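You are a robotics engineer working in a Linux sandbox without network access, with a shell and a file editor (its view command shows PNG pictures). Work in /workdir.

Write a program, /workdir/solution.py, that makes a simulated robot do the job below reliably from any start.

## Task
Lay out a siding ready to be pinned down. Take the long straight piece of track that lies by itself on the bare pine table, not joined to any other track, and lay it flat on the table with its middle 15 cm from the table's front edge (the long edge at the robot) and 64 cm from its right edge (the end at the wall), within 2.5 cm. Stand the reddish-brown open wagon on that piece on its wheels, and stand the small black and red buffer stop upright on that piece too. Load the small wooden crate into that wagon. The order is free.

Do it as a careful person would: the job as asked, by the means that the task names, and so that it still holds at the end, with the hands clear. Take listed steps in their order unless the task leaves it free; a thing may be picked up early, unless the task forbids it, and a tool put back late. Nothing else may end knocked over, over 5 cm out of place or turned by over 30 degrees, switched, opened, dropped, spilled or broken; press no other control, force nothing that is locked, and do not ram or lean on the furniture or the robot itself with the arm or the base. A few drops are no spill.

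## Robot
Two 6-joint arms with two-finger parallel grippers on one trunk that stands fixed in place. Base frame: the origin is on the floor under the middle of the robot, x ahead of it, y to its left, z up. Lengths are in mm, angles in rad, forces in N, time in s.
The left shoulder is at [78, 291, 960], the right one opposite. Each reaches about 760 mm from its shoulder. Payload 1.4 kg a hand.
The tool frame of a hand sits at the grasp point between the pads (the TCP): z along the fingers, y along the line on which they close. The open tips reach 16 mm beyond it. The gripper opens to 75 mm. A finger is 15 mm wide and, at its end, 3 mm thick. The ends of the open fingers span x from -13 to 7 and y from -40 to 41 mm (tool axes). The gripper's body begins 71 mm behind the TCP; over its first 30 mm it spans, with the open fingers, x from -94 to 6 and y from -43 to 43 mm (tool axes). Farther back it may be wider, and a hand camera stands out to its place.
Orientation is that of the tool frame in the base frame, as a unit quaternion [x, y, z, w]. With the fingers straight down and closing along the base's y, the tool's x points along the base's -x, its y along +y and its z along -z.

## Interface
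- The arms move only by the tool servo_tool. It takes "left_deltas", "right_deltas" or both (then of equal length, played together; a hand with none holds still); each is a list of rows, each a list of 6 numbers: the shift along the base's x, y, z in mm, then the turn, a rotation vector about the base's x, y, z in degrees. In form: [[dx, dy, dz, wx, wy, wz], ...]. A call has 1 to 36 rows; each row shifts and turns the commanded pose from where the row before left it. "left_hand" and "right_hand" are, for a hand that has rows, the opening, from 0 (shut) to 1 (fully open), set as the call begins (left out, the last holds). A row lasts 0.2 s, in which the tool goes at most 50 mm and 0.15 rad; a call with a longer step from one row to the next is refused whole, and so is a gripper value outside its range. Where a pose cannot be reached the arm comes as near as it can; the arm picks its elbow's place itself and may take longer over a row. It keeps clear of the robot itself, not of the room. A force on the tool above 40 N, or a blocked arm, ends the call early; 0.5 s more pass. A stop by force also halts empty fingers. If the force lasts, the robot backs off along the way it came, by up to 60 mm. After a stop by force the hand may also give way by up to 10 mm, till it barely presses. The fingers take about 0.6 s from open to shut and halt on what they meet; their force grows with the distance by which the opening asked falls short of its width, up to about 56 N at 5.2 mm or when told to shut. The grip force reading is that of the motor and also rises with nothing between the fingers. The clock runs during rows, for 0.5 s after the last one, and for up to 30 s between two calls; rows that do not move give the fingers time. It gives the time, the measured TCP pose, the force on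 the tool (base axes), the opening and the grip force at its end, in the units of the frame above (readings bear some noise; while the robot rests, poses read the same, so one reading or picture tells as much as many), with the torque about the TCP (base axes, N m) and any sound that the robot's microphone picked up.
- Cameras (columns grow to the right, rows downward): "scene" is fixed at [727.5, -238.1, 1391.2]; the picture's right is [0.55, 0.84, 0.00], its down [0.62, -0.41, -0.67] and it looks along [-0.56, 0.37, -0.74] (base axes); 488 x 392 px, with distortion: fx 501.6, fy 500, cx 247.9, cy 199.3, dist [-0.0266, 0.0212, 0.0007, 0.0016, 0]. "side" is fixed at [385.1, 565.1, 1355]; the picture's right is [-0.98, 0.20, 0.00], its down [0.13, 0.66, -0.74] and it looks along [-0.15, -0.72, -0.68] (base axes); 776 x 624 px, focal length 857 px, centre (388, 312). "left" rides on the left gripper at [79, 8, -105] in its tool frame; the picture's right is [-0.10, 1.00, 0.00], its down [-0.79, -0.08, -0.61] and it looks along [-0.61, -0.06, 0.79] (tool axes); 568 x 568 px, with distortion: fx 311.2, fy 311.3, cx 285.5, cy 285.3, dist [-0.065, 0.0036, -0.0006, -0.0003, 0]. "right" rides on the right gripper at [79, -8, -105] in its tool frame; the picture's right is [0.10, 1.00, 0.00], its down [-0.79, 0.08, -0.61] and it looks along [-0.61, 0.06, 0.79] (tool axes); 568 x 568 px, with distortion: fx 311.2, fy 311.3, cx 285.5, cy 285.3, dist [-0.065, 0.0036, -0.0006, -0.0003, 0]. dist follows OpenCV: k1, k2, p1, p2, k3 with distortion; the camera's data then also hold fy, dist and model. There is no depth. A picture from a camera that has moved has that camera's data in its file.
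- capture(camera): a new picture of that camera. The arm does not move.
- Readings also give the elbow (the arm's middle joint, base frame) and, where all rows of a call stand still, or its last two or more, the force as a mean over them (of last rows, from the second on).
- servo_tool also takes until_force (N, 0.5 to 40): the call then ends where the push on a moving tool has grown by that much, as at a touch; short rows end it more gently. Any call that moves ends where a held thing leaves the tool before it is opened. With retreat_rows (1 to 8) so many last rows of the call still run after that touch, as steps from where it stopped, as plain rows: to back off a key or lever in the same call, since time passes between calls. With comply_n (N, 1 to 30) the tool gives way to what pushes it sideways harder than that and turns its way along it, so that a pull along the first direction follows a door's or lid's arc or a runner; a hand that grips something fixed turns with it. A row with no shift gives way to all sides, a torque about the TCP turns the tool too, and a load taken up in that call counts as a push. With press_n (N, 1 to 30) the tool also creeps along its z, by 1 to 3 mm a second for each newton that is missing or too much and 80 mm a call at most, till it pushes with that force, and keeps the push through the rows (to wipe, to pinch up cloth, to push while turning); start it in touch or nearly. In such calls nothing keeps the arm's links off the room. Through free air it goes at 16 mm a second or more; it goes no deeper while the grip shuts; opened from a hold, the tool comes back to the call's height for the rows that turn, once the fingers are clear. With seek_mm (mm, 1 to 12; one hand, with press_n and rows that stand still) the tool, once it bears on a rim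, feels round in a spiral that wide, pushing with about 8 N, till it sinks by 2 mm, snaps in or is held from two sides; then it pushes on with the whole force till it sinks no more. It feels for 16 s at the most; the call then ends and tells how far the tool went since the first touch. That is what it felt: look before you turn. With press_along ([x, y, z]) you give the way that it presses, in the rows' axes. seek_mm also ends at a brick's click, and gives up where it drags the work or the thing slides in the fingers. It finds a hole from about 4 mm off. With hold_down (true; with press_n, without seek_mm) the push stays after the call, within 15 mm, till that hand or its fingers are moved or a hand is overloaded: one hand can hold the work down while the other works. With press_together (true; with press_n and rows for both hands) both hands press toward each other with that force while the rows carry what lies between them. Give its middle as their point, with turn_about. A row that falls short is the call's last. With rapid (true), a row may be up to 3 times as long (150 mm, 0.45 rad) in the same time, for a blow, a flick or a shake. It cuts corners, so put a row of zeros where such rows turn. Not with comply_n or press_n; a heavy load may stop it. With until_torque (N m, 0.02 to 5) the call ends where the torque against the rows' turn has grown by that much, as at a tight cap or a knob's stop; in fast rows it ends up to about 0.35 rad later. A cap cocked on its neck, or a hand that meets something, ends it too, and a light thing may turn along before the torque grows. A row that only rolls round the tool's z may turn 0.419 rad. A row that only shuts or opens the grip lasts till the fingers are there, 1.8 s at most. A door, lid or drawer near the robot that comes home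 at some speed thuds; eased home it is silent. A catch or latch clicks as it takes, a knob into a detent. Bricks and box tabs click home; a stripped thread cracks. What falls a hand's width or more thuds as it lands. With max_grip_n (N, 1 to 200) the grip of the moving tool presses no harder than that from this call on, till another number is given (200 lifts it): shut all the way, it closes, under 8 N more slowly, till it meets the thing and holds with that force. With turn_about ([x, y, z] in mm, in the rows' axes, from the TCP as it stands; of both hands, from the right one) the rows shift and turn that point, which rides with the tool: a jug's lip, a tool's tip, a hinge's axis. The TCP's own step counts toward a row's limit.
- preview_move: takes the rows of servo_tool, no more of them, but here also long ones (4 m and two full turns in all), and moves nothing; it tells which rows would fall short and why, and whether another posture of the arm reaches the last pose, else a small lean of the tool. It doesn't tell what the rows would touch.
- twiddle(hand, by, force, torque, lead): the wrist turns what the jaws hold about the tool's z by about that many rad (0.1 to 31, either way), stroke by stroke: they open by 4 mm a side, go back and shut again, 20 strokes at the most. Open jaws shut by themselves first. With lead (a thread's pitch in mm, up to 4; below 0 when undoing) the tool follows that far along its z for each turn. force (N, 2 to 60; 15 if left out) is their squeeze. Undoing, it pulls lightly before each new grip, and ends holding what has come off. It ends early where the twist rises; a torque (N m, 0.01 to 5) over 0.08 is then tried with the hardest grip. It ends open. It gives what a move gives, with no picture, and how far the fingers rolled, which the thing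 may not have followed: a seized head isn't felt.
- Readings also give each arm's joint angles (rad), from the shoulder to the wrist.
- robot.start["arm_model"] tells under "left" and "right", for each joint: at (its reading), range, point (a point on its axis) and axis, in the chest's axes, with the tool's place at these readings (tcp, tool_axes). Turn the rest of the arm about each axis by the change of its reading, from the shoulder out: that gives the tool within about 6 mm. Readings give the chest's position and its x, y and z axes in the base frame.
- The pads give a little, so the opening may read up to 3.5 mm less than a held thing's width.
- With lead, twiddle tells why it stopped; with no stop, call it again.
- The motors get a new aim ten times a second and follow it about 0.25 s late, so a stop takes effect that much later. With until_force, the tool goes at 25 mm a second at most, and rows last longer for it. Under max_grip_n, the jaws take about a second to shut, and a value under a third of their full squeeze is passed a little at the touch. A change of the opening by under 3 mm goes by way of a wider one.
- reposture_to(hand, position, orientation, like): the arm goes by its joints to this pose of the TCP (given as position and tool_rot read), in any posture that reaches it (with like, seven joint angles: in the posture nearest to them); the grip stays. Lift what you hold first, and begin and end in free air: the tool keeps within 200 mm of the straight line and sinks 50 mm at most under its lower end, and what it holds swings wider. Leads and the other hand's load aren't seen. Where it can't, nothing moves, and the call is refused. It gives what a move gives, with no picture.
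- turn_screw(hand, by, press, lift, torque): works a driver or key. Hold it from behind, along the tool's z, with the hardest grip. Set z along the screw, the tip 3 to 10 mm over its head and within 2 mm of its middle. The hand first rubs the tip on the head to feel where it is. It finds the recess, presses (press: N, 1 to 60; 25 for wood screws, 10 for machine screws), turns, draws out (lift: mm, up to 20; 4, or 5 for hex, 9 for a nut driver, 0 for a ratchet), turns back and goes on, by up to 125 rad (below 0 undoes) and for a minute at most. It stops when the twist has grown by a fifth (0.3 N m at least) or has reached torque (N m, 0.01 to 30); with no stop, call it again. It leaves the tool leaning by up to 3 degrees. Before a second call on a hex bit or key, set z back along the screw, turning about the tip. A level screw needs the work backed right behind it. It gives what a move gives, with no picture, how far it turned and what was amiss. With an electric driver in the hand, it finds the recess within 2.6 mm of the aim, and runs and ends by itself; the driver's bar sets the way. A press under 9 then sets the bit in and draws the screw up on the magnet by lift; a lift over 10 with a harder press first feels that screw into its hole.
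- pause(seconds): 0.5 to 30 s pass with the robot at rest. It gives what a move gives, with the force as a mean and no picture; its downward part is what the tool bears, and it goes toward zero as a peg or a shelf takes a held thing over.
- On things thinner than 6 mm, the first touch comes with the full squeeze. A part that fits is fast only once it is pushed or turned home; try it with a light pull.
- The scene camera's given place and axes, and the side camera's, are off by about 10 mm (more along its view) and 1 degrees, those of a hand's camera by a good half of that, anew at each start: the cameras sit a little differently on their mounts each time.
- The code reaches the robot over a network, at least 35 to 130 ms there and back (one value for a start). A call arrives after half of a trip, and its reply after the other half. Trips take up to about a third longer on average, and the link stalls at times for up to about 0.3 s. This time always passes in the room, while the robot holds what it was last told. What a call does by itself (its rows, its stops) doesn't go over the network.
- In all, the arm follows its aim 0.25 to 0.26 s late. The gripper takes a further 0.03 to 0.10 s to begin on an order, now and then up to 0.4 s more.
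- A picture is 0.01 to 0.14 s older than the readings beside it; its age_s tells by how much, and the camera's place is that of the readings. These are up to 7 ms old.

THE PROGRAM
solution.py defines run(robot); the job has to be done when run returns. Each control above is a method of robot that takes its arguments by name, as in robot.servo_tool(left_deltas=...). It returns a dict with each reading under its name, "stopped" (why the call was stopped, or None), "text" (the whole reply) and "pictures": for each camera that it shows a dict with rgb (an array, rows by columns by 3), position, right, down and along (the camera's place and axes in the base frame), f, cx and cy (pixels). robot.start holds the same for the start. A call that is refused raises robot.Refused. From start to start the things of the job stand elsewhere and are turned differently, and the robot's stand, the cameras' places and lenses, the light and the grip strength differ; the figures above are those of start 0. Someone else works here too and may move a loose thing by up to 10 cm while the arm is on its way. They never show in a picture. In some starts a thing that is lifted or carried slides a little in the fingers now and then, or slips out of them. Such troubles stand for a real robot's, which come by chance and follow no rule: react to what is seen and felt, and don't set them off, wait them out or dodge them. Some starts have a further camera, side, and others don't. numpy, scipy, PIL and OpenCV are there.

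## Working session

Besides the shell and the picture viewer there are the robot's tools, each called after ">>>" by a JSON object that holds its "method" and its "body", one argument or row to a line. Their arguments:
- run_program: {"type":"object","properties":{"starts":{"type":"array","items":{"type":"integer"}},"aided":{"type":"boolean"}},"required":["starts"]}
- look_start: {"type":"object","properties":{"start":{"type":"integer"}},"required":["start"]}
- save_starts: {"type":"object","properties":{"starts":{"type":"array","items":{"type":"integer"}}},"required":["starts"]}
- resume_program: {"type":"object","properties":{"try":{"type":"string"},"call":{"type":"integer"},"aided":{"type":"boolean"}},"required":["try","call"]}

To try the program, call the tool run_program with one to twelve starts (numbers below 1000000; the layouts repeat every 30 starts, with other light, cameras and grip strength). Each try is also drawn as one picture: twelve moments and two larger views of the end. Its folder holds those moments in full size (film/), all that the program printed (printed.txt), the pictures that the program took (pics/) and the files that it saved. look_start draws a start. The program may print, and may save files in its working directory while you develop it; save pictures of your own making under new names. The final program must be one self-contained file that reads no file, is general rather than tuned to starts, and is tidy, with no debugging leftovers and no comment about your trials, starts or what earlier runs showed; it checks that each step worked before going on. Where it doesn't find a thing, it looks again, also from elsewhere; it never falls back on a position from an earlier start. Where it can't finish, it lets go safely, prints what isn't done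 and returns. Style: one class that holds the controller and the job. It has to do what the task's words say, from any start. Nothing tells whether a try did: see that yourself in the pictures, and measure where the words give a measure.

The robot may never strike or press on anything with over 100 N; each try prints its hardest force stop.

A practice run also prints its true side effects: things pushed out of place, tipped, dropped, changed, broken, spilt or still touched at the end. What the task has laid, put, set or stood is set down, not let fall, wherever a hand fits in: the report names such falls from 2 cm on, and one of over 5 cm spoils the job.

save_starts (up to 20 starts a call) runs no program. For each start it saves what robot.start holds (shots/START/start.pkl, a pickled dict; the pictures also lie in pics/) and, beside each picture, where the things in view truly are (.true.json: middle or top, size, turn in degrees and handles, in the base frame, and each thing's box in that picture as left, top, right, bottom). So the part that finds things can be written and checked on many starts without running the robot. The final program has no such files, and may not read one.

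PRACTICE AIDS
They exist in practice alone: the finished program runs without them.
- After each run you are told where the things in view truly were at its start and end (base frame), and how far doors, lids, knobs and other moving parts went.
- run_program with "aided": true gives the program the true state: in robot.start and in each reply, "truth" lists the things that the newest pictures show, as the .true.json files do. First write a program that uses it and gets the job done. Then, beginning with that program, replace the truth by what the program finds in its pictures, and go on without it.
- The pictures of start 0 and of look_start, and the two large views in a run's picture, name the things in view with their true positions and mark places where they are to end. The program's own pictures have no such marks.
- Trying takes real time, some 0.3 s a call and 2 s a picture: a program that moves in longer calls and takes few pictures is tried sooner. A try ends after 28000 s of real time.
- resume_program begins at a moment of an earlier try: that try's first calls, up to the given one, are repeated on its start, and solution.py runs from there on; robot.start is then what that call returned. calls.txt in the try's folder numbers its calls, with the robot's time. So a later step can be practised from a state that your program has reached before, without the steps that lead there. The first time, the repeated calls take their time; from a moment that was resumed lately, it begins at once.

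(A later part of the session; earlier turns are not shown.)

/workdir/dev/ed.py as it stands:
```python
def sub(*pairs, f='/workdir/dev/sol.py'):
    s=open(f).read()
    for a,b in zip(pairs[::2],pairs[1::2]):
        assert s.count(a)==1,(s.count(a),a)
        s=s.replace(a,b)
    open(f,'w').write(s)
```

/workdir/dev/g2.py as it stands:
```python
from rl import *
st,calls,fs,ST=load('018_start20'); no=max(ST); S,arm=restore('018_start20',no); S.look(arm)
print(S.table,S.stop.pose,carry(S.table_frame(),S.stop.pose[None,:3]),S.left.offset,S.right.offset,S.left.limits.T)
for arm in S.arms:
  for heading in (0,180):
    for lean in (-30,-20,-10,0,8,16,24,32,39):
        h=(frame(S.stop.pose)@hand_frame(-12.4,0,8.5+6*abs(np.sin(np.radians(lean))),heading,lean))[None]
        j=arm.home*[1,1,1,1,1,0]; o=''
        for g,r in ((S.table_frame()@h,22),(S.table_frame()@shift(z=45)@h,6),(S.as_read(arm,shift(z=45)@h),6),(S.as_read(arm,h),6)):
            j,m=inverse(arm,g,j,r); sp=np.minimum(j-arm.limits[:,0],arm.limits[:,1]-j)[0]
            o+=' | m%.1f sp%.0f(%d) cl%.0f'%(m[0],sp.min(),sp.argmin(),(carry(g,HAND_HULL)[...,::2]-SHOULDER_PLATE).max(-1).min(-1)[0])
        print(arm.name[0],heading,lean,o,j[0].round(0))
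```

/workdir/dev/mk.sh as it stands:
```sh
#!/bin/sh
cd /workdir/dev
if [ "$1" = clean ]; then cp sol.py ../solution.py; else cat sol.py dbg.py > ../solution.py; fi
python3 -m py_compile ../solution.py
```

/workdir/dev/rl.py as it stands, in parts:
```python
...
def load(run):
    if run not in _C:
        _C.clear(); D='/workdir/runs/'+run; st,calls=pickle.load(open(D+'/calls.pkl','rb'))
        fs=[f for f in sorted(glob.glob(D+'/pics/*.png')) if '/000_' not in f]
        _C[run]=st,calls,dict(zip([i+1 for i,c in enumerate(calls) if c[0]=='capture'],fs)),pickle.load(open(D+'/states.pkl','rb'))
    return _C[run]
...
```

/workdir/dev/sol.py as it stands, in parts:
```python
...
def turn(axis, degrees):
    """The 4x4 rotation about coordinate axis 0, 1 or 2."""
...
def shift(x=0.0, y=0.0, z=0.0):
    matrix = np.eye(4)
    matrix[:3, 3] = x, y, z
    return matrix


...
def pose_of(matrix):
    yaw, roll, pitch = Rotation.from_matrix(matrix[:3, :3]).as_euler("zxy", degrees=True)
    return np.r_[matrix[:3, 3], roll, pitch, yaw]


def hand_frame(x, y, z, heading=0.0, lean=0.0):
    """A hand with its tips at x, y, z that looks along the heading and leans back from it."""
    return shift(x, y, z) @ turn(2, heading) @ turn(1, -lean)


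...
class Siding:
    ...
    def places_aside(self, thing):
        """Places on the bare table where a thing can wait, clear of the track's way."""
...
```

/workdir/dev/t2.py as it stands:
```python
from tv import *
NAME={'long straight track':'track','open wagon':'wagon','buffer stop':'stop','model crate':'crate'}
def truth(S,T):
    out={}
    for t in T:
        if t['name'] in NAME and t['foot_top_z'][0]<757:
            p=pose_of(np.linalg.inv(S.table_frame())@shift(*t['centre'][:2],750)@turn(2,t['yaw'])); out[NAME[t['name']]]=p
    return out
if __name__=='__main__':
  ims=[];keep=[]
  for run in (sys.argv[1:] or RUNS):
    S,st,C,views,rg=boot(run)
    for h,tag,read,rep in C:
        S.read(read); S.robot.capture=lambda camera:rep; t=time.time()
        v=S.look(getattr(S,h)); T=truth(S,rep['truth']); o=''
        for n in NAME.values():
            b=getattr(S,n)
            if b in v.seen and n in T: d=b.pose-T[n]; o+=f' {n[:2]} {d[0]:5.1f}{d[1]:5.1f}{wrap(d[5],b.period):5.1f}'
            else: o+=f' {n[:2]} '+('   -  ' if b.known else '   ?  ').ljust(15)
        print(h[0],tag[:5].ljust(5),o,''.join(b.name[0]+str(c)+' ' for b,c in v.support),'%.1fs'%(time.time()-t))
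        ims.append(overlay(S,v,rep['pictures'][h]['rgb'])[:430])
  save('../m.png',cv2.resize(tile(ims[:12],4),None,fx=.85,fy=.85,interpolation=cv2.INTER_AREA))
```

```bash
cd /workdir/dev && cat dbg.py && time python3 t6.py 20
```

```text
# ================= debugging wrapper =================
import pickle, time, traceback
_NAME={'long straight track':'track','open wagon':'wagon','buffer stop':'stop','model crate':'crate'}
def _overlay(S,view,rgb):
    im=rgb.copy(); im[view.hidden>0]=im[view.hidden>0]//8*7
    S.aim_view(view)
    def seg(T,a,b,col):
        P=carry(T,a+np.linspace(0,1,60)[:,None]*(b-a)); P=P[P[:,2]>25]
        if len(P)>1: cv2.polylines(im,[np.int32(np.clip(project(view,P),-2e3,2e3)*16)],False,col,1,cv2.LINE_AA,4)
    for body in S.marks+list(S.things):
        if not body.known: continue
        T=S.to_camera(view,body); col=(0,255,255) if body in S.marks else (0,255,0) if body in view.seen else (255,0,255) if body.held else (255,255,255)
        for a,b,k in body.lines: seg(T,a,b,col)
        if body is not S.track:
            for c,k in body.parts:
                if carry(T,c)[:,2].min()>10:
                    for i,j in outline(view,T,c): seg(T,c[i],c[j],col)
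    return im
def _plain(x,memo=None):
    memo={} if memo is None else memo
    if isinstance(x,Record):
        if id(x) not in memo:
            import types; memo[id(x)]=o=types.SimpleNamespace(); o.__dict__.update({k:_plain(v,memo) for k,v in x.__dict__.items()})
        return memo[id(x)]
    if isinstance(x,(list,tuple)): return type(x)(_plain(v,memo) for v in x)
    if isinstance(x,dict): return {k:_plain(v,memo) for k,v in x.items()}
    return x
class _Rec:
    def __init__(s,r): s.r=r; s.start=r.start; s.Refused=r.Refused; s.calls=[]; s.truth={}; s.clock=0; s.note(r.start)
    def note(s,rep):
        s.clock=rep.get('clock',s.clock) or s.clock; s.fresh={}
        for t in rep.get('truth') or []:
            if t['name'] in _NAME and not (t['name'][0]=='l' and t['centre'][1]>330): s.truth[_NAME[t['name']]]=s.fresh[_NAME[t['name']]]=t
    def __getattr__(s,n):
        def f(**kw):
            rep=getattr(s.r,n)(**kw); s.note(rep); s.last=rep
            for p in (rep.get('pictures') or {}).values(): s.rgb=p['rgb']
            s.calls.append((n,kw,{'notes':[l for l in rep.get('text','').split('\n') if not l.startswith(('left_','right_','chest','clock','truth')) and 'joints allow' not in l]}|{k:({c:{a:b for a,b in p.items() if a!='rgb'} for c,p in v.items()} if k=='pictures' and v else v) for k,v in rep.items() if k!='text'}))
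            return rep
        return f
class _Dbg(Siding):
    L=[]; ST={}
    def say(s,*a): s.L.append('%3d %5.0fs '%(len(s.robot.calls),s.robot.clock)+' '.join(map(str,a)))
    def f(s,a): return ' '.join('%.1f'%x for x in a)
    def take(s,arm,picture=None):
        v=super().take(arm,picture); v.rgb=picture['rgb'] if picture else s.robot.rgb; v.no=len(s.robot.calls); return v
    def dump(s,v): cv2.imwrite('ov_%03d.jpg'%v.no,_overlay(s,v,v.rgb)[...,::-1])
    def chart(s,views):
        r=super().chart(views)
        for v in views: s.dump(v)
        s.say('chart',r,'table',s.f(s.table),'seam/board/end/right',s.f([s.seam.pose[1],s.board.pose[1],s.board.pose[0],s.right_edge.pose[0]]),[t.name[:2] for t in s.things if t.known],'off',s.f(s.left.offset),'|',s.f(s.right.offset)); return r
    def look(s,arm):
        s.ST[len(s.robot.calls)+1]=pickle.dumps(_plain(({k:x for k,x in s.__dict__.items() if k!='robot'},arm.name)))
        v=super().look(arm); s.dump(v); h=s.hand(arm); o=''
        for t in v.seen: o+=' %s(%s)'%(t.name[:2],s.f(t.pose[[0,1,5]]))
        if arm.load: o+=' HELD(%s)'%s.f(arm.load.pose-arm.load.grasped)+' at(%s)'%s.f(s.where(arm.load))
        s.say('  look',arm.name[0],'tip',s.f(h[:3,3]),o,''.join(b.name[0]+str(c) for b,c in v.support),'T',s.tr(arm.load.name if arm.load else None)); return v
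    def tr(s,only=None):
        T=s.robot.truth; o=''
        if 'track' not in T: return ''
        k=T['track']
        if not only or only=='track': o='trk(%.0f %.0f) '%((k['centre'][0]-k['centre'][1])*.7071,(k['centre'][0]+k['centre'][1])*.7071) if 'track' in s.robot.fresh else ''
        F=np.linalg.inv(shift(*k['centre'][:2],750)@turn(2,wrap(k['yaw']+45,180)-45))
        for n,t in s.robot.fresh.items():
            if only and (n[:2]==only[:2] or n=='stop' and only[0]=='b'):
                c=carry(F,np.array([t['centre']]))[0]; o+='%s rel %s yaw %.0f tilt %s'%(n,s.f(c),wrap(t['yaw']-k['yaw'],180),t['tilt'])
        return o
    def settle(s,arm,goal,tolerance,pace=8.0):
        n=len(s.robot.calls); super().settle(arm,goal,tolerance,pace); s.say('    settle x%d'%(len(s.robot.calls)-n),s.f(difference(goal,s.hand(arm))))
    def grasp(s,thing,plan):
        p=pose_of(plan.hold); s.say('grasp',thing.name,plan.arm.name,'cost %.1f'%plan.cost,'hold',s.f(p),'gap',plan.gap,'to',plan.place.on and plan.place.on.name,s.f(plan.place.pose))
        super().grasp(thing,plan); s.say('  held gap',plan.arm.gap,s.f(thing.pose))
    def release(s,arm,bearer=None):
        s.say('  release at',s.f(s.where(arm.load)),'F',s.robot.last.get(arm.name+'_wrist_force')); super().release(arm,bearer)
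    def transfer(s,thing,aside=False):
        s.say('TRANSFER',thing.name,'aside' if aside else '')
        try: super().transfer(thing,aside)
        except Trouble as e: s.say('TROUBLE',e); raise
        s.say('DONE',thing.name,'placed',thing.placed,'rel',s.f(relative(thing,s.track)),'goal',s.f(s.goal),'T',s.tr(thing.name))
    def look_over(s,w): s.say('look_over',[t.name for t in w]); super().look_over(w)
def run(robot):
    R=_Rec(robot); S=_Dbg(R); t=time.process_time()
    try: S.run()
    except Exception: print(traceback.format_exc()[-900:])
    finally:
        open('log.txt','w').write('\n'.join(S.L)+'\n'); pickle.dump((robot.start,R.calls),open('calls.pkl','wb')); pickle.dump(S.ST,open('states.pkl','wb'))
        print('calls',len(R.calls),'pics',sum(c[0]=='capture' for c in R.calls),'clock',R.clock,'cpu %.0f'%(time.process_time()-t))
20 wa>:l c2 l0 g20 | cr>:l c4 l24 g20 | tr:r c2 l0 g20 | wa:l c2 l0 g20 | FAIL buffer stop 4s
real	0m5.099s
user	0m4.581s
sys	0m0.281s
```

```bash
cd /workdir/dev && python3 g2.py; grep -v settle ../runs/018_start20/log.txt | tail -20; cat ../runs/019_start20/printed.txt | head -60
```

```text
[-44.72 132.32] [ 68.58 105.19   0.     0.     0.   148.35] [[215.85 120.51 750.  ]] [1.34 3.41 0.52 2.49 0.96 0.38] [-3.2  -3.39  1.64  1.89 -1.49 -1.93] [[-141.  -81.   26.  -81.    9. -111.]
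 [ 166.  111.  168.   81.  171.  111.]]
l 0 -30  | m38.4 sp0(5) cl-39 | m38.4 sp0(5) cl-39 | m38.8 sp0(5) cl-41 | m38.8 sp0(5) cl-41 [ 11.  21. 168. -21.  56. 111.]
l 0 -20  | m50.1 sp0(5) cl-38 | m50.1 sp0(5) cl-35 | m50.0 sp0(5) cl-41 | m50.0 sp0(5) cl-41 [ 15.  14. 163.  -6.  63. 111.]
l 0 -10  | m63.2 sp0(5) cl-36 | m63.2 sp0(5) cl-18 | m62.9 sp0(5) cl-25 | m62.9 sp0(5) cl-39 [ 18.  12. 158.   6.  71. 111.]
l 0 0  | m77.4 sp0(5) cl-34 | m77.4 sp0(5) cl-4 | m76.8 sp0(5) cl-10 | m76.8 sp0(5) cl-37 [ 21.  12. 152.  16.  77. 111.]
l 0 8  | m89.4 sp0(5) cl-32 | m89.4 sp0(5) cl-4 | m88.6 sp0(5) cl-6 | m88.6 sp0(5) cl-35 [ 24.  14. 146.  23.  82. 111.]
l 0 16  | m101.7 sp0(5) cl-26 | m101.7 sp0(5) cl-7 | m100.8 sp0(5) cl-8 | m100.8 sp0(5) cl-31 [ 26.  16. 141.  30.  87. 111.]
l 0 24  | m114.3 sp0(5) cl-17 | m114.3 sp0(5) cl-6 | m113.3 sp0(5) cl-9 | m113.3 sp0(5) cl-22 [ 29.  19. 136.  36.  91. 111.]
l 0 32  | m127.0 sp0(5) cl-10 | m127.0 sp0(5) cl-4 | m126.0 sp0(5) cl-8 | m126.0 sp0(5) cl-14 [ 31.  23. 130.  42.  95. 111.]
l 0 39  | m138.3 sp0(5) cl-5 | m138.3 sp0(5) cl-3 | m137.2 sp0(5) cl-6 | m137.2 sp0(5) cl-9 [ 33.  26. 125.  47.  99. 111.]
l 180 -30  | m0.0 sp19(3) cl-8 | m0.0 sp11(3) cl-5 | m0.0 sp14(3) cl-7 | m0.0 sp22(3) cl-11 [ 60.  47. 100.  59.  98. -15.]
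l 180 -20  | m0.0 sp30(3) cl-10 | m0.0 sp22(3) cl-3 | m0.0 sp25(3) cl-5 | m0.0 sp33(3) cl-14 [ 58.  38. 111.  48.  96. -17.]
l 180 -10  | m0.0 sp42(3) cl-13 | m0.0 sp32(3) cl-2 | m0.0 sp35(3) cl-5 | m0.0 sp45(3) cl-17 [ 57.  29. 122.  36.  93. -19.]
l 180 0  | m0.0 sp38(2) cl-16 | m0.0 sp41(2) cl-4 | m0.0 sp39(2) cl-7 | m0.0 sp36(2) cl-19 [ 55.  21. 132.  24.  90. -22.]
l 180 8  | m0.0 sp30(2) cl-18 | m0.0 sp34(2) cl-4 | m0.0 sp31(2) cl-8 | m0.0 sp28(2) cl-21 [ 53.  15. 140.  15.  86. -24.]
l 180 16  | m0.0 sp22(2) cl-20 | m0.0 sp26(2) cl-7 | m0.0 sp24(2) cl-10 | m0.0 sp20(2) cl-23 [ 50.  10. 148.   5.  82. -25.]
l 180 24  | m0.0 sp15(2) cl-22 | m0.0 sp19(2) cl-10 | m0.0 sp17(2) cl-14 | m0.0 sp12(2) cl-25 [ 47.   6. 156.  -5.  78. -27.]
l 180 32  | m0.0 sp8(2) cl-24 | m0.0 sp12(2) cl-14 | m0.0 sp10(2) cl-19 | m0.0 sp5(2) cl-27 [ 43.   4. 163. -17.  72. -29.]
l 180 39  | m0.0 sp2(2) cl-25 | m0.0 sp6(2) cl-19 | m0.0 sp4(2) cl-24 | m0.2 sp0(2) cl-28 [ 39.   5. 168. -28.  67. -30.]
r 0 -30  | m7.4 sp0(3) cl-39 | m8.8 sp0(3) cl-39 | m9.7 sp0(3) cl-37 | m8.3 sp0(3) cl-37 [ 76.  76.  35.  81. 104. -26.]
r 0 -20  | m2.9 sp0(3) cl-38 | m4.3 sp0(3) cl-35 | m5.2 sp0(3) cl-36 | m3.8 sp0(3) cl-36 [ 75.  75.  35.  81. 100. -29.]
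r 0 -10  | m0.0 sp8(3) cl-36 | m0.1 sp1(3) cl-18 | m1.0 sp0(3) cl-21 | m0.1 sp3(3) cl-34 [ 73.  73.  39.  78.  95. -32.]
r 0 0  | m0.0 sp26(3) cl-34 | m0.0 sp19(3) cl-4 | m0.0 sp15(3) cl-6 | m0.0 sp22(3) cl-31 [ 71.  59.  63.  59.  90. -34.]
r 0 8  | m0.0 sp38(3) cl-32 | m0.0 sp31(3) cl-4 | m0.0 sp27(3) cl-3 | m0.0 sp34(3) cl-28 [ 70.  52.  77.  47.  85. -36.]
r 0 16  | m0.0 sp50(3) cl-26 | m0.0 sp42(3) cl-7 | m0.0 sp38(3) cl-1 | m0.0 sp45(3) cl-25 [ 68.  46.  88.  36.  80. -37.]
r 0 24  | m0.0 sp61(3) cl-17 | m0.0 sp53(3) cl-6 | m0.0 sp48(3) cl1 | m0.0 sp56(3) cl-18 [ 65.  41.  98.  25.  75. -38.]
r 0 32  | m0.0 sp57(2) cl-10 | m0.0 sp60(2) cl-4 | m0.0 sp59(3) cl3 | m0.0 sp60(4) cl-11 [ 63.  37. 106.  13.  69. -38.]
r 0 39  | m0.0 sp50(2) cl-5 | m0.0 sp53(2) cl-3 | m0.0 sp55(4) cl5 | m0.0 sp55(2) cl-6 [ 61.  35. 113.   3.  64. -38.]
r 180 -30  | m64.3 sp0(5) cl-8 | m64.3 sp0(5) cl-5 | m57.2 sp0(5) cl-1 | m57.2 sp0(5) cl-1 [ 48.  43. 108.  20.  60. 111.]
r 180 -20  | m69.5 sp0(5) cl-10 | m69.5 sp0(5) cl-3 | m62.6 sp0(5) cl-2 | m62.6 sp0(5) cl-4 [ 51.  43. 103.  30.  68. 111.]
r 180 -10  | m76.7 sp0(5) cl-13 | m76.7 sp0(5) cl-2 | m69.9 sp0(5) cl-2 | m69.9 sp0(5) cl-7 [ 53.  45.  96.  39.  75. 111.]
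r 180 0  | m85.6 sp0(5) cl-16 | m85.6 sp0(5) cl-4 | m78.8 sp0(5) cl-4 | m78.8 sp0(5) cl-10 [ 56.  48.  88.  48.  82. 111.]
r 180 8  | m93.7 sp0(5) cl-18 | m93.7 sp0(5) cl-4 | m87.0 sp0(5) cl-5 | m87.0 sp0(5) cl-12 [ 58.  51.  80.  56.  88. 111.]
r 180 16  | m102.5 sp0(5) cl-20 | m102.5 sp0(5) cl-7 | m95.9 sp0(5) cl-7 | m95.9 sp0(5) cl-15 [ 60.  54.  72.  63.  93. 111.]
r 180 24  | m111.9 sp0(5) cl-22 | m111.9 sp0(5) cl-10 | m105.4 sp0(5) cl-11 | m105.4 sp0(5) cl-17 [ 62.  59.  63.  72.  98. 111.]
r 180 32  | m121.9 sp0(5) cl-24 | m121.9 sp0(3) cl-14 | m115.5 sp0(3) cl-15 | m115.4 sp0(5) cl-19 [ 63.  65.  53.  80. 103. 111.]
r 180 39  | m130.9 sp0(3) cl-25 | m131.0 sp0(3) cl-19 | m124.7 sp0(3) cl-20 | m124.6 sp0(3) cl-21 [ 65.  65.  51.  81. 107. 111.]
129   225s   look l tip 259.3 149.7 52.8  tr(309.1 151.5 -0.2) wa(261.8 151.5 179.7) f79b111t151w103 T trk(301 292) 
129   225s DONE wagon placed True rel -47.3 -0.1 5.2 0.0 0.0 179.9 goal 309.1 150.0 T wagon rel -44.5 -0.7 21.0 yaw 0 tilt 0
129   225s TRANSFER buffer stop 
129   225s TROUBLE there is no way to take the buffer stop
131   228s TRANSFER buffer stop 
131   228s TROUBLE there is no way to take the buffer stop
133   231s TRANSFER buffer stop 
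133   231s TROUBLE there is no way to take the buffer stop
135   233s TRANSFER buffer stop 
135   233s TROUBLE there is no way to take the buffer stop
137   236s TRANSFER buffer stop 
137   236s TROUBLE there is no way to take the buffer stop
139   239s TRANSFER buffer stop 
139   239s TROUBLE there is no way to take the buffer stop
141   241s TRANSFER buffer stop 
141   241s TROUBLE there is no way to take the buffer stop
143   244s TRANSFER buffer stop 
143   244s TROUBLE there is no way to take the buffer stop
145   246s TRANSFER buffer stop 
145   246s TROUBLE there is no way to take the buffer stop
```

View /workdir/shots/20/pics/000_scene.png

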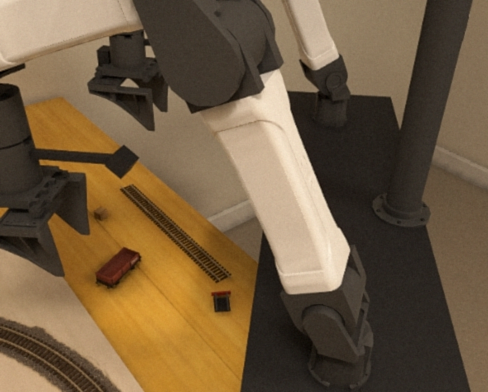

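```bash
cd /workdir/dev && cp sol.py sol_v18.py && cat > p.py <<'EOF'
from ed import sub
sub('''def hand_frame(x, y, z, heading=0.0, lean=0.0):
    """A hand with its tips at x, y, z that looks along the heading and leans back from it."""
    return shift(x, y, z) @ turn(2, heading) @ turn(1, -lean)
''','''def hand_frame(x, y, z, heading=0.0, lean=0.0, roll=0.0):
    """A hand with its tips at x, y, z that looks along the heading and leans back and sideways."""
    return shift(x, y, z) @ turn(2, heading) @ turn(0, roll) @ turn(1, -lean)
''',
'SHOULDER_PLATE = np.array([184.0, 872.0])','''SHOULDER_PLATE = np.array([182.0, 872.0])
PLAIN_LEANS = [(back, 0) for back in (0, 8, 16, 24, 32, 39, -10)]
SIDE_LEANS = [(back, side) for back in (0, 16, 32, -10, -20) for side in (-14, 14)]''',
'''    def plan(self, thing, places):
''','''    def plan(self, thing, places, leans=PLAIN_LEANS):
''',
'''                options = [(hand_frame(x, 0, z + 6 * abs(np.sin(np.radians(lean))), heading, lean),
                            cost + abs(lean) / (3 if thing is self.track else 8))
                           for x, z, heading, _, cost in thing.grips for lean in (0, 8, 16, 24, 32, 39, -10)]
''','''                options = [(hand_frame(x, 0, z + 6 * abs(np.sin(np.radians(lean))) - abs(roll) / 14,
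                                       heading, lean, roll),
                            cost + abs(lean) / (3 if thing is self.track else 8))
                           for x, z, heading, _, cost in thing.grips for lean, roll in leans]
''',
'''        """A plan to the thing's own place, or else, or if so told, to one where it can wait."""
''','''        """A plan to the thing's own place, or else, or if so told, to one where it can wait.

        A thing too near the robot for a plain hold is first fetched away with the hand aslant.
        """
''',
'''            plan = self.plan(thing, self.places_aside(thing))
        return plan
''','''            places = self.places_aside(thing)
            plan = self.plan(thing, places) or self.plan(thing, places, SIDE_LEANS)
        return plan
''',
'''        inside[[1, 3, 5]] = 0, 0, 90 * np.round(inside[5] / 90)
''','''        inside[[1, 3, 5]] = pose_of(np.linalg.inv(plan.hold))[[1, 3, 5]]
''',
'''            slide = (arm.load.pose, arm.load.grasped, np.array([4, 0.7, 3, 1, 5, 1.0]))
''','''            roll = abs(arm.load.grasped[3])
            slide = (arm.load.pose, arm.load.grasped, np.array([4, 0.7 + roll / 10, 3, 1 + roll / 2, 5, 1]))
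''')
EOF
python3 p.py && ./mk.sh && time python3 t6.py
```

```text
0 wa>:l c1 l0 g20 | cr>:l c4 l16 g20 | tr:l c3 l0 g20 | wa:l c0 l0 g20 | bu:l c4 l24 g20 | cr:l c10 l8 g20 5s
1 bu>:l c1 l0 g20 | wa>:l c7 l32 g20 | tr:r c4 l0 g20 | wa:l c4 l24 g20 | bu:l c0 l0 g20 | cr:r c16 l32 g20 4s
2 cr>:r c6 l32 g20 | tr:r c4 l0 g20 | wa:r c6 l39 g20 | bu:l c3 l0 g20 | cr:l c11 l24 g20 2s
3 wa>:l c2 l8 g20 | bu>:l c2 l0 g20 | cr>:r c5 l24 g20 | tr:r c0 l0 g20 | wa:l c3 l8 g20 | bu:l c1 l0 g20 | cr:l c12 l32 g20 6s
4 cr>:l c2 l0 g20 | wa>:l c2 l0 g20 | bu>:l c5 l10 g20 | tr:r c2 l0 g20 | wa:l c2 l0 g20 | bu:l c3 l0 g20 | cr:l c9 l0 g20 6s
5 wa>:l c2 l0 g20 | cr>:l c5 l24 g20 | tr:r c2 l0 g20 | wa:l c2 l0 g20 | bu:l c3 l10 g20 | cr:l c11 l24 g20 4s
6 wa>:l c1 l0 g20 | bu>:l c2 l0 g20 | cr>:l c3 l0 g20 | tr:l c1 l0 g20 | wa:l c1 l0 g20 | bu:l c3 l24 g20 | cr:l c9 l8 g20 8s
7 bu>:l c1 l0 g20 | wa>:l c5 l32 g20 | cr>:r c6 l16 g20 | tr:r c0 l0 g20 | wa:l c5 l24 g20 | bu:l c3 l0 g20 | cr:l c10 l16 g20 7s
8 bu>:l c2 l0 g20 | cr>:l c5 l16 g20 | wa>:r c13 l39 g20 | tr:r c0 l0 g20 | wa:l c5 l24 g20 | bu:l c3 l0 g20 | cr:l c10 l16 g20 6s
9 wa>:l c5 l24 g20 | tr:r c2 l0 g20 | wa:l c4 l16 g20 | bu:l c2 l0 g20 | cr:l c12 l32 g20 2s
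10 bu>:l c3 l0 g20 | wa>:l c3 l8 g20 | tr:r c2 l0 g20 | wa:l c2 l8 g20 | bu:l c0 l0 g20 | cr:r c12 l10 g20 4s
11 wa>:l c2 l0 g20 | cr>:l c5 l16 g20 | tr:r c2 l0 g20 | wa:l c2 l0 g20 | bu:l c4 l0 g20 | cr:l c11 l16 g20 5s
12 bu>:l c2 l0 g20 | wa>:l c5 l16 g20 | tr:l c1 l0 g20 | wa:l c1 l0 g20 | bu:l c3 l24 g20 | cr:l c10 l16 g20 4s
13 bu>:l c3 l0 g20 | wa>:l c3 l0 g20 | tr:r c2 l0 g20 | wa:l c2 l0 g20 | bu:l c0 l0 g20 | cr:l c11 l16 g20 5s
14 wa>:l c3 l8 g20 | tr:r c2 l0 g20 | wa:l c2 l0 g20 | bu:l c2 l0 g20 | cr:l c10 l16 g20 2s
15 wa>:l c2 l0 g20 | tr:r c2 l0 g20 | wa:l c3 l0 g20 | bu:l c9 l10 g20 | cr:l c13 l39 g14 2s
16 wa>:l c3 l8 g20 | tr:r c2 l0 g20 | wa:l c2 l0 g20 | bu:l c6 l10 g20 | cr:r c14 l32 g20 2s
17 wa>:l c2 l0 g20 | bu>:l c2 l0 g20 | tr:r c2 l0 g20 | wa:l c2 l0 g20 | bu:l c1 l0 g20 | cr:l c11 l24 g20 4s
18 wa>:l c3 l8 g20 | bu>:l c4 l10 g20 | cr>:l c5 l24 g20 | tr:r c2 l0 g20 | wa:l c2 l8 g20 | bu:l c4 l0 g20 | cr:l c11 l24 g20 6s
19 wa>:l c2 l0 g20 | tr:r c2 l0 g20 | wa:l c3 l0 g20 | bu:r c5 l16 g20 | cr:r c12 l24 g20 2s
20 wa>:l c2 l0 g20 | cr>:l c4 l24 g20 | tr:r c2 l0 g20 | wa:l c2 l0 g20 | bu>:l c6 l14 g20 | bu:l c1 l0 g20 | cr:l c11 l16 g20 5s
21 wa>:l c1 l0 g20 | tr:r c3 l0 g20 | wa:l c2 l0 g20 | bu:l c0 l0 g20 | cr:l c16 l39 g20 2s
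22 wa>:l c2 l0 g20 | bu>:l c3 l0 g20 | tr:l c0 l0 g20 | wa:l c0 l0 g20 | bu:l c0 l0 g20 | cr:l c10 l16 g20 4s
23 wa>:l c1 l0 g20 | cr>:r c6 l24 g20 | tr:r c0 l0 g20 | wa:l c3 l0 g20 | bu:l c9 l32 g10 | cr:r c13 l24 g20 4s
24 bu>:l c1 l0 g20 | cr>:l c3 l8 g20 | wa>:r c14 l39 g20 | tr:r c1 l0 g20 | wa:l c6 l32 g20 | bu:l c3 l0 g20 | cr:l c10 l16 g20 7s
25 cr>:l c2 l0 g20 | wa>:l c5 l24 g20 | tr:r c2 l0 g20 | wa:l c4 l16 g20 | bu:l c1 l0 g20 | cr:l c9 l8 g20 5s
26 cr>:l c2 l0 g20 | wa>:l c5 l24 g20 | tr:r c8 l0 g20 | wa:l c6 l24 g20 | bu:r c5 l0 g10 | cr:r c11 l16 g20 5s
27 wa>:l c1 l0 g20 | bu>:l c3 l0 g20 | cr>:l c4 l16 g20 | tr:l c0 l0 g20 | wa:l c0 l0 g20 | bu:l c0 l0 g20 | cr:l c10 l16 g20 9s
28 wa>:l c2 l0 g20 | cr>:l c3 l16 g20 | tr:r c2 l0 g20 | wa:l c3 l0 g20 | bu:l c7 l32 g20 | cr:l c10 l16 g20 5s
29 wa>:l c2 l0 g20 | cr>:l c4 l16 g20 | tr:r c3 l0 g20 | wa:l c2 l0 g20 | bu:l c1 l0 g20 | cr:l c10 l16 g20 5s
real	2m17.628s
user	2m11.718s
sys	0m3.038s
```

>>> {"method": "run_program", "body": {
  "starts": [20,50,80,23],
  "aided": true
}}

```text
start 20: the program ran to its end; ended at 286 s after 164 calls; force stops 0; side effects: none; picture: runs/020_start20/film.png
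truly, at the start (base frame, mm): long straight track middle [339.0, -42.0, 752.0], turned -45.0 degrees; open wagon middle [390.0, 86.0, 766.0], turned 69.0 degrees; buffer stop middle [217.0, 131.0, 759.0], turned 104.0 degrees; model crate middle [472.0, -58.0, 758.0], turned -26.0 degrees; brown wagon bed top [390.0, 86.0, 767.0], turned 69.0 degrees; curved track middle [451.0, 270.0, 762.0], turned -22.0 degrees; pin hammer middle [677.0, 402.0, 768.0], turned -21.0 degrees; long straight track middle [185.0, 468.0, 762.0], turned -45.0 degrees; track tester middle [718.0, -39.0, 758.0], turned -31.0 degrees; speed knob middle [747.0, -218.0, 804.0], turned to 0.0 degrees (shut 0.0, open 270.0); power track middle [778.0, 259.0, 764.0], turned 22.0 degrees; train controller middle [764.0, -226.0, 773.0], turned -45.0 degrees
truly, at the end (base frame, mm): long straight track middle [422.0, -7.0, 752.0], turned -45.0 degrees; open wagon middle [388.0, 27.0, 771.0], turned 135.0 degrees; buffer stop middle [217.0, 131.0, 759.0], turned 104.0 degrees; model crate middle [511.0, 0.0, 758.0], turned -46.0 degrees; brown wagon bed top [388.0, 27.0, 772.0], turned 135.0 degrees; long straight track middle [185.0, 468.0, 762.0], turned -45.0 degrees; curved track middle [451.0, 270.0, 762.0], turned -22.0 degrees
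truly, parts that move: speed knob turns from 0 (shut) to 270 (open) degrees: 0 at the start, 0 to 0 on the way, 0 at the end; direction switch turns from -22 (shut) to 22 (open) degrees: -22 at the start, -22 to -22 on the way, -22 at the end; rear wheels turns from 0 (shut) to 360 (open) degrees: -12.8 at the start, -12.8 to -12.8 on the way, -12.8 at the end; front wheels turns from 0 (shut) to 360 (open) degrees: 33.6 at the start, 33.6 to 33.6 on the way, 33.6 at the end
Trouble: there is no way to take the buffer stop
Trouble: there is no way to take the buffer stop
Trouble: there is no way to take the buffer stop
Trouble: there is no way to take the buffer stop
Trouble: there is no way to take the buffer stop
Trouble: there is no way to take the buffer stop
Trouble: there is no way to take the buffer stop
Trouble: there is no way to take the buffer stop
Trouble: there is no way to take the buffer stop
Not done: the buffer stop is not in its place, the crate is not in its place
calls 164 pics 48 clock 286.1 cpu 51

start 50: the program ran to its end; ended at 545 s after 244 calls; force stops 0; side effects: none; picture: runs/020_start50/film.png
truly, at the start (base frame, mm): long straight track middle [339.0, -42.0, 752.0], turned -45.0 degrees; open wagon middle [390.0, 86.0, 766.0], turned 69.0 degrees; buffer stop middle [217.0, 131.0, 759.0], turned 104.0 degrees; model crate middle [472.0, -58.0, 758.0], turned -26.0 degrees; brown wagon bed top [390.0, 86.0, 767.0], turned 69.0 degrees; curved track middle [450.0, 270.0, 762.0], turned -22.0 degrees; long straight track middle [185.0, 468.0, 762.0], turned -45.0 degrees; pin hammer middle [677.0, 402.0, 768.0], turned -21.0 degrees
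truly, at the end (base frame, mm): long straight track middle [419.0, -8.0, 752.0], turned -45.0 degrees; open wagon middle [385.0, 27.0, 771.0], turned 135.0 degrees; buffer stop middle [201.0, 132.0, 759.0], turned 93.0 degrees; model crate middle [511.0, 1.0, 758.0], turned -46.0 degrees; brown wagon bed top [385.0, 27.0, 772.0], turned 135.0 degrees; long straight track middle [185.0, 468.0, 762.0], turned -45.0 degrees; model locomotive middle [111.0, 542.0, 791.0], turned -45.0 degrees; thin-nosed pliers middle [238.0, 659.0, 765.0], turned 17.0 degrees; pliers handle middle [237.0, 677.0, 765.0], turned to 11.0 degrees (shut 11.0, open 0.0); curved track middle [450.0, 270.0, 762.0], turned -22.0 degrees; curved track middle [-14.0, 736.0, 762.0], turned -67.0 degrees
truly, parts that move: pliers handle turns from 11 (shut) to 0 (open) degrees: 11 at the start, 11 to 11 on the way, 11 at the end; speed knob turns from 0 (shut) to 270 (open) degrees: 0 at the start, 0 to 0 on the way, 0 at the end; direction switch turns from -22 (shut) to 22 (open) degrees: -22 at the start, -22 to -22 on the way, -22 at the end; rear wheels turns from 0 (shut) to 360 (open) degrees: -1.6 at the start, -1.6 to -1.6 on the way, -1.6 at the end; front wheels turns from 0 (shut) to 360 (open) degrees: 1.3 at the start, -0 to 1.3 on the way, -0 at the end
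Trouble: the hand does not come to rest over the buffer stop
Trouble: the hand does not come to rest over the buffer stop
Trouble: the hand does not come to rest over the buffer stop
Trouble: the fingers did not close on the buffer stop
Trouble: there is no way to take the buffer stop
Trouble: there is no way to take the buffer stop
Trouble: there is no way to take the buffer stop
Trouble: there is no way to take the buffer stop
Trouble: there is no way to take the buffer stop
Not done: the buffer stop is not in its place, the crate is not in its place
calls 244 pics 71 clock 544.6 cpu 70

start 80: the program ran to its end; ended at 833 s after 289 calls; force stops 0; side effects: none; picture: runs/020_start80/film.png
truly, at the start (base frame, mm): long straight track middle [339.0, -42.0, 752.0], turned -45.0 degrees; open wagon middle [390.0, 86.0, 766.0], turned 69.0 degrees; buffer stop middle [217.0, 131.0, 759.0], turned 104.0 degrees; model crate middle [472.0, -58.0, 758.0], turned -26.0 degrees; brown wagon bed top [390.0, 86.0, 767.0], turned 69.0 degrees; curved track middle [451.0, 270.0, 762.0], turned -22.0 degrees; long straight track middle [185.0, 468.0, 762.0], turned -45.0 degrees; pin hammer middle [677.0, 402.0, 768.0], turned -21.0 degrees
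truly, at the end (base frame, mm): long straight track middle [418.0, -7.0, 752.0], turned -45.0 degrees; open wagon middle [386.0, 24.0, 771.0], turned 135.0 degrees; buffer stop middle [217.0, 131.0, 759.0], turned 104.0 degrees; model crate middle [510.0, 0.0, 758.0], turned -45.0 degrees; brown wagon bed top [386.0, 24.0, 772.0], turned 135.0 degrees; long straight track middle [185.0, 468.0, 762.0], turned -45.0 degrees; model locomotive middle [111.0, 542.0, 791.0], turned -45.0 degrees; thin-nosed pliers middle [238.0, 659.0, 765.0], turned 17.0 degrees; curved track middle [451.0, 270.0, 762.0], turned -22.0 degrees; pin hammer middle [677.0, 402.0, 768.0], turned -21.0 degrees; curved track middle [-14.0, 736.0, 762.0], turned -67.0 degrees
truly, parts that move: speed knob turns from 0 (shut) to 270 (open) degrees: 0 at the start, 0 to 0 on the way, 0 at the end; direction switch turns from -22 (shut) to 22 (open) degrees: -22 at the start, -22 to -22 on the way, -22 at the end; rear wheels turns from 0 (shut) to 360 (open) degrees: -0.7 at the start, -0.7 to -0.7 on the way, -0.7 at the end; front wheels turns from 0 (shut) to 360 (open) degrees: 6.9 at the start, 6.9 to 6.9 on the way, 6.9 at the end; pliers handle turns from 11 (shut) to 0 (open) degrees: 11 at the start, 11 to 11 on the way, 11 at the end
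Trouble: the hand does not come to rest over the buffer stop
Trouble: the hand does not come to rest over the buffer stop
Trouble: the hand does not come to rest over the buffer stop
Trouble: the hand does not come to rest over the buffer stop
Trouble: the hand does not come to rest over the buffer stop
Trouble: the hand does not come to rest over the buffer stop
Trouble: the hand does not come to rest over the buffer stop
Trouble: the hand does not come to rest over the buffer stop
Trouble: the hand does not come to rest over the buffer stop
Not done: the buffer stop is not in its place, the crate is not in its place
calls 289 pics 90 clock 832.9 cpu 88

start 23: the program ran to its end; ended at 413 s after 253 calls; force stops 0; side effects: none; picture: runs/020_start23/film.png
truly, at the start (base frame, mm): long straight track middle [375.0, -78.0, 752.0], turned -45.0 degrees; open wagon middle [402.0, 88.0, 766.0], turned 29.0 degrees; buffer stop middle [351.0, 190.0, 759.0], turned -60.0 degrees; model crate middle [534.0, -100.0, 758.0], turned 85.0 degrees; brown wagon bed top [402.0, 88.0, 767.0], turned 29.0 degrees; curved track middle [486.0, 235.0, 762.0], turned -22.0 degrees; long straight track middle [221.0, 433.0, 762.0], turned -45.0 degrees
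truly, at the end (base frame, mm): long straight track middle [463.0, -51.0, 752.0], turned -45.0 degrees; open wagon middle [404.0, 8.0, 771.0], turned -46.0 degrees; buffer stop middle [360.0, 53.0, 762.0], turned -45.0 degrees; model crate middle [403.0, 7.0, 782.0], turned 134.0 degrees; brown wagon bed top [404.0, 8.0, 772.0], turned -46.0 degrees; long straight track middle [221.0, 433.0, 762.0], turned -45.0 degrees; model locomotive middle [146.0, 507.0, 791.0], turned -45.0 degrees; thin-nosed pliers middle [273.0, 623.0, 765.0], turned 17.0 degrees; pliers handle middle [272.0, 641.0, 765.0], turned to 11.0 degrees (shut 11.0, open 0.0); curved track middle [486.0, 235.0, 762.0], turned -22.0 degrees; curved track middle [22.0, 701.0, 762.0], turned -67.0 degrees; pin packet middle [490.0, 687.0, 765.0]
truly, parts that move: pliers handle turns from 11 (shut) to 0 (open) degrees: 11 at the start, 11 to 11 on the way, 11 at the end; speed knob turns from 0 (shut) to 270 (open) degrees: 0 at the start, 0 to 0 on the way, 0 at the end; direction switch turns from -22 (shut) to 22 (open) degrees: -22 at the start, -22 to -22 on the way, -22 at the end; front wheels turns from 0 (shut) to 360 (open) degrees: 7.7 at the start, 7.7 to 7.7 on the way, 7.7 at the end; rear wheels turns from 0 (shut) to 360 (open) degrees: -8.1 at the start, -8.1 to -8.1 on the way, -8.1 at the end
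Trouble: the right arm did not get where it was sent
The siding is laid out.
calls 253 pics 80 clock 412.7 cpu 69
```

```bash
cd /workdir/dev && grep -n "TRANSFER buffer" ../runs/020_start50/log.txt | head -3; awk '/TRANSFER buffer/{f=1} f' ../runs/020_start50/log.txt | cut -c1-170 | head -70; grep chart ../runs/020_start{20,50,80}/log.txt | cut -c1-220
```

```text
88:154   259s TRANSFER buffer stop 
95:170   318s TRANSFER buffer stop 
102:187   384s TRANSFER buffer stop 
154   259s TRANSFER buffer stop 
156   264s   look l tip 78.8 102.1 61.0  tr(308.4 150.9 -0.0) bu(62.7 105.7 149.0) p91t39b84 T trk(302 291) 
159   277s   look r tip 78.5 97.9 52.9  bu(68.7 105.9 149.0) p85b63b39 T trk(302 291) 
162   290s   look l tip 78.2 98.4 56.1  tr(308.4 151.4 0.2) bu(62.6 105.7 149.0) p92t40b93 T trk(302 291) 
165   302s   look r tip 73.9 100.2 58.9  bu(67.5 106.4 149.1) p87b67b63 T trk(302 291) 
168   315s   look l tip 79.0 99.3 57.9  tr(308.4 150.7 -0.1) bu(62.7 105.6 149.3) p91t38b84 T trk(302 291) 
168   315s TROUBLE the hand does not come to rest over the buffer stop
170   318s TRANSFER buffer stop 
173   330s   look r tip 74.5 100.8 58.8  bu(68.6 106.1 148.9) p85b66b52 T trk(302 291) 
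176   343s   look l tip 78.8 99.4 56.0  tr(308.4 151.2 0.1) bu(62.6 105.5 149.1) p92t39b87 T trk(302 291) 
179   356s   look r tip 74.6 99.8 56.6  bu(67.5 106.4 149.3) p86b66b58 T trk(302 291) 
182   369s   look l tip 80.0 99.9 56.2  tr(308.4 150.4 -0.1) bu(62.7 105.5 148.9) p91t34b87 T trk(302 291) 
185   381s   look r tip 75.7 99.3 59.6  bu(68.0 106.4 148.8) p84b69b65 T trk(302 291) 
185   381s TROUBLE the hand does not come to rest over the buffer stop
187   384s TRANSFER buffer stop 
190   397s   look l tip 78.9 100.0 56.7  tr(308.4 150.9 -0.0) bu(62.6 105.4 148.9) p91t36b91 T trk(302 291) 
193   410s   look r tip 72.4 101.1 58.7  bu(67.1 106.5 149.1) p89b68b70 T trk(302 291) 
196   422s   look l tip 77.5 100.0 56.6  tr(308.4 150.8 -0.0) bu(62.5 105.5 149.2) p93t33b87 T trk(302 291) 
199   435s   look r tip 75.3 98.7 58.2  bu(67.6 106.2 149.0) p85b66b47 T trk(302 291) 
202   448s   look l tip 76.7 100.0 55.4  tr(308.4 150.6 -0.1) bu(62.6 105.5 148.9) p94t32b86 T trk(302 291) 
202   448s TROUBLE the hand does not come to rest over the buffer stop
204   450s TRANSFER buffer stop 
207   463s   look r tip 73.5 99.3 58.8  bu(67.3 106.3 149.0) p86b67b56 T trk(302 291) 
210   476s   look l tip 77.4 101.1 57.2  tr(308.4 150.9 -0.0) bu(62.4 105.5 148.9) p95t32b89 T trk(302 291) 
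213   488s   look r tip 74.9 100.7 58.4  bu(66.8 106.4 148.9) p86b67b71 T trk(302 291) 
213   488s grasp buffer stop right cost 11.0 hold -12.4 0.0 10.7 11.8 -32.8 -7.5 gap 50.0 to None 248.9 219.8 0.0 0.0 0.0 0.0
218   496s     settle x4 -0.1 0.8 0.4 0.2 0.2 0.1
219   496s   look r tip 77.3 99.6 23.1  bu(70.9 106.2 147.3) p67b59b50 T trk(302 291) 
220   498s     settle x1 1.1 -0.8 -1.4 -0.1 -0.1 -0.3
221   498s   look r tip 80.1 99.9 25.3  bu(71.8 105.6 146.7) p68b62b56 T trk(302 291) 
224   502s     settle x3 0.0 0.5 0.9 0.2 -0.0 -0.1
225   502s   look r tip 82.1 99.0 10.2  bu(71.3 105.9 150.1) p48b65b65 T trk(302 291) 
228   510s TROUBLE the fingers did not close on the buffer stop
230   513s TRANSFER buffer stop 
233   525s   look l tip 81.9 99.0 54.5  bu(52.6 94.0 138.3) f47p91b97 T trk(302 291) 
233   525s TROUBLE there is no way to take the buffer stop
235   528s TRANSFER buffer stop 
235   528s TROUBLE there is no way to take the buffer stop
237   531s TRANSFER buffer stop 
237   531s TROUBLE there is no way to take the buffer stop
239   534s TRANSFER buffer stop 
239   534s TROUBLE there is no way to take the buffer stop
241   536s TRANSFER buffer stop 
241   536s TROUBLE there is no way to take the buffer stop
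../runs/020_start20/log.txt: 10    24s chart True table -44.2 129.8 seam/board/end/right 163.7 273.9 462.8 948.3 ['tr', 'wa', 'bu', 'cr'] off 1.4 2.9 0.7 2.7 0.5 0.9 | -1.3 -2.9 1.8 2.0 -1.6 -1.3
../runs/020_start20/log.txt: 23    53s chart True table -44.7 132.2 seam/board/end/right 163.8 274.5 462.9 949.4 ['tr', 'wa', 'bu', 'cr'] off 2.0 3.8 0.4 2.8 0.6 0.5 | -2.4 -3.3 1.7 2.0 -1.7 -1.8
../runs/020_start50/log.txt: 10    24s chart True table -44.4 130.6 seam/board/end/right 163.9 274.3 461.8 948.2 ['tr', 'wa', 'bu', 'cr'] off 1.4 3.1 0.9 2.9 1.1 0.8 | -1.4 -3.1 2.2 2.2 -1.6 -1.3
../runs/020_start50/log.txt: 23    53s chart True table -44.7 132.6 seam/board/end/right 163.8 274.6 462.7 948.9 ['tr', 'wa', 'bu', 'cr'] off 2.1 3.9 0.4 3.1 1.0 0.5 | -2.4 -3.5 2.0 2.3 -1.6 -1.6
../runs/020_start80/log.txt: 10    24s chart True table -44.3 130.3 seam/board/end/right 163.5 273.8 462.7 947.8 ['tr', 'wa', 'bu', 'cr'] off 1.6 2.9 0.7 2.3 0.4 0.6 | -1.4 -3.1 1.7 2.0 -1.7 -1.1
../runs/020_start80/log.txt: 23    53s chart True table -44.7 132.3 seam/board/end/right 163.8 274.6 462.9 949.3 ['tr', 'wa', 'bu', 'cr'] off 2.2 3.7 0.5 2.3 0.5 0.2 | -2.4 -3.5 2.0 2.1 -1.7 -1.5
```

```bash
cd /workdir/dev && awk '/TRANSFER buffer/{f=1} f' ../runs/020_start80/log.txt | cut -c1-170 | head -20; grep -B8 -A8 TROUB ../runs/020_start23/log.txt | cut -c1-170; cat rl.py
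```

```text
136   239s TRANSFER buffer stop 
138   243s   look l tip 79.4 102.5 62.0  tr(309.2 150.0 0.4) bu(63.7 104.9 148.6) f52p92t40b86 T trk(301 291) 
141   256s   look r tip 76.1 96.0 53.9  bu(68.2 106.6 149.2) p84b59b71 T trk(301 291) 
144   269s   look l tip 79.4 99.3 56.0  tr(309.2 150.1 0.4) bu(63.6 105.0 148.5) f50p94t40b95 T trk(301 291) 
147   282s   look r tip 75.7 100.7 57.1  bu(68.2 106.5 148.6) p91b64b75 T trk(301 291) 
150   295s   look l tip 77.8 100.3 57.4  tr(309.2 150.0 0.4) bu(63.7 105.0 148.4) p94t36b91 T trk(301 291) 
150   295s TROUBLE the hand does not come to rest over the buffer stop
152   298s TRANSFER buffer stop 
155   310s   look r tip 76.0 99.6 57.9  bu(68.1 106.3 148.8) p90b63b75 T trk(301 291) 
158   323s   look l tip 78.2 100.2 56.9  tr(309.2 150.3 0.5) bu(63.5 105.0 148.4) p95t37b82 T trk(301 291) 
161   336s   look r tip 74.6 99.5 58.9  bu(67.4 106.4 149.0) p90b64b78 T trk(301 291) 
164   348s   look l tip 77.7 100.2 56.3  tr(309.2 150.4 0.5) bu(63.7 105.0 148.6) p95t34b88 T trk(301 291) 
167   361s   look r tip 77.2 99.9 58.9  bu(68.2 106.4 148.6) p91b64b73 T trk(301 291) 
167   361s TROUBLE the hand does not come to rest over the buffer stop
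169   364s TRANSFER buffer stop 
172   377s   look l tip 78.7 98.7 55.2  tr(309.2 150.4 0.5) bu(63.5 105.1 148.5) p93t40b97 T trk(301 291) 
175   390s   look r tip 74.0 98.9 56.9  bu(67.6 106.4 149.0) p95b62b74 T trk(301 291) 
178   402s   look l tip 78.7 100.2 56.5  tr(309.2 150.1 0.4) bu(63.4 105.1 148.6) p95t35b96 T trk(301 291) 
181   415s   look r tip 76.0 100.5 57.7  bu(68.0 106.3 148.4) p90b64b71 T trk(301 291) 
184   428s   look l tip 77.1 99.7 55.7  tr(309.2 150.3 0.5) bu(63.4 105.2 148.5) p95t37b94 T trk(301 291) 
103   192s   look r tip 375.4 70.9 3.4  tr(373.9 68.9 -0.0) cr(447.1 220.3 84.2) f103p126b25b16t253c25 T trk(320 210) 
107   197s     settle x4 -0.6 -1.7 -0.6 -0.3 0.2 0.0
108   197s   look r tip 374.9 70.9 3.4  tr(373.9 68.9 -0.1) cr(446.7 220.9 91.0) f102p126b24b17t255c19 T trk(320 210) 
111   201s     settle x3 -0.9 -0.9 -0.1 -0.2 0.1 -0.0
112   201s   look r tip 375.2 70.9 3.4  tr(373.9 68.9 -0.1) cr(447.6 220.9 90.4) f103p126b24b16t254c25 T trk(320 210) 
116   206s     settle x4 -0.8 -1.7 -0.7 -0.4 0.2 -0.0
117   206s   look r tip 375.2 70.9 3.4  tr(373.9 68.9 -0.0) cr(447.0 221.2 98.7) f103p126b24b16t254c26 T trk(320 210) 
120   211s   held gap 29.3 -0.4 0.0 -2.5 0.0 -0.0 0.0
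121   212s TROUBLE the right arm did not get where it was sent
122   214s TRANSFER track 
123   215s     settle x1 -0.3 -1.1 -2.0 0.2 0.2 -0.3
124   215s   look r tip 365.4 47.0 21.4  cr(447.0 220.7 86.9) HELD(0.0 0.0 -0.6 -0.0 -0.3 -0.3) at(365.0 47.0 18.4 -0.5 -0.3 0.2) f97p119b22b14c18 T trk(310 188) track re
126   218s   look r tip 355.9 149.6 24.3  wa(234.8 217.2 1.1) HELD(0.0 0.0 -0.3 -0.0 -0.4 -0.3) at(355.5 149.6 21.5 0.8 -0.6 -0.3) f51b104b25w68 T trk(302 292) track rel 
127   221s     settle x1 -0.3 -1.3 -0.2 -0.1 0.3 -0.1
128   221s   look r tip 355.0 151.2 8.9  wa(235.8 216.9 1.5) HELD(0.0 0.0 -0.3 -0.0 -0.2 -0.3) at(354.7 151.2 6.1 -0.1 -0.1 0.1) f34b87b25w73 T trk(301 293) track rel -0.
129   223s   release at 352.2 150.9 1.0 0.1 0.6 0.1 F [-0.2, -0.6, 3.2]
132   228s look_over ['track']
# restore the state before a recorded look
import sys,pickle,glob,types,time
from sol import *
import sol
exec(open('/workdir/dev/dbg.py').read().split('class _Rec')[0])
np.set_printoptions(suppress=True,linewidth=200,precision=2)
_C={}
def load(run):
    if run not in _C:
        _C.clear(); D='/workdir/runs/'+run; st,calls=pickle.load(open(D+'/calls.pkl','rb'))
        fs=[f for f in sorted(glob.glob(D+'/pics/*.png')) if '/000_' not in f]
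        _C[run]=st,calls,dict(zip([i+1 for i,c in enumerate(calls) if c[0]=='capture'],fs)),pickle.load(open(D+'/states.pkl','rb'))
    return _C[run]
def restore(run,no):
    st,calls,fs,ST=load(run); d,name=pickle.loads(ST[no]); S=Siding(Record(start=st)); memo={}
    old=list(d['arms'])+list(d['things'])+list(d['marks']); new=list(S.arms)+list(S.things)+list(S.marks)
    m={id(a):b for a,b in zip(old,new)}
    for a,b in zip(old,new):
        for k,v in a.__dict__.items():
            if k not in ('parts','lines','grips','size','force','limits'): setattr(b,k,m.get(id(v),v))
    S.table[:]=d['table']; S.goal=d['goal']
    p=dict(calls[no-1][2]['pictures'][name],rgb=cv2.imread(fs[no])[...,::-1].copy())
    S.robot.capture=lambda camera:{'pictures':{camera:p}}; S.rgb=p['rgb']; S.truth=calls[no-1][2].get('truth')
    return S,getattr(S,name)
def show(ims,cols=3,sc=1):
    ims=[cv2.resize(i if i.ndim==3 else cv2.cvtColor(np.uint8(np.clip(i,0,1)*255),cv2.COLOR_GRAY2RGB),None,fx=sc,fy=sc) for i in ims]
    while len(ims)%cols: ims.append(ims[0]*0)
    cv2.imwrite('/workdir/m.png',np.vstack([np.hstack(ims[i:i+cols]) for i in range(0,len(ims),cols)])[...,::-1])
```

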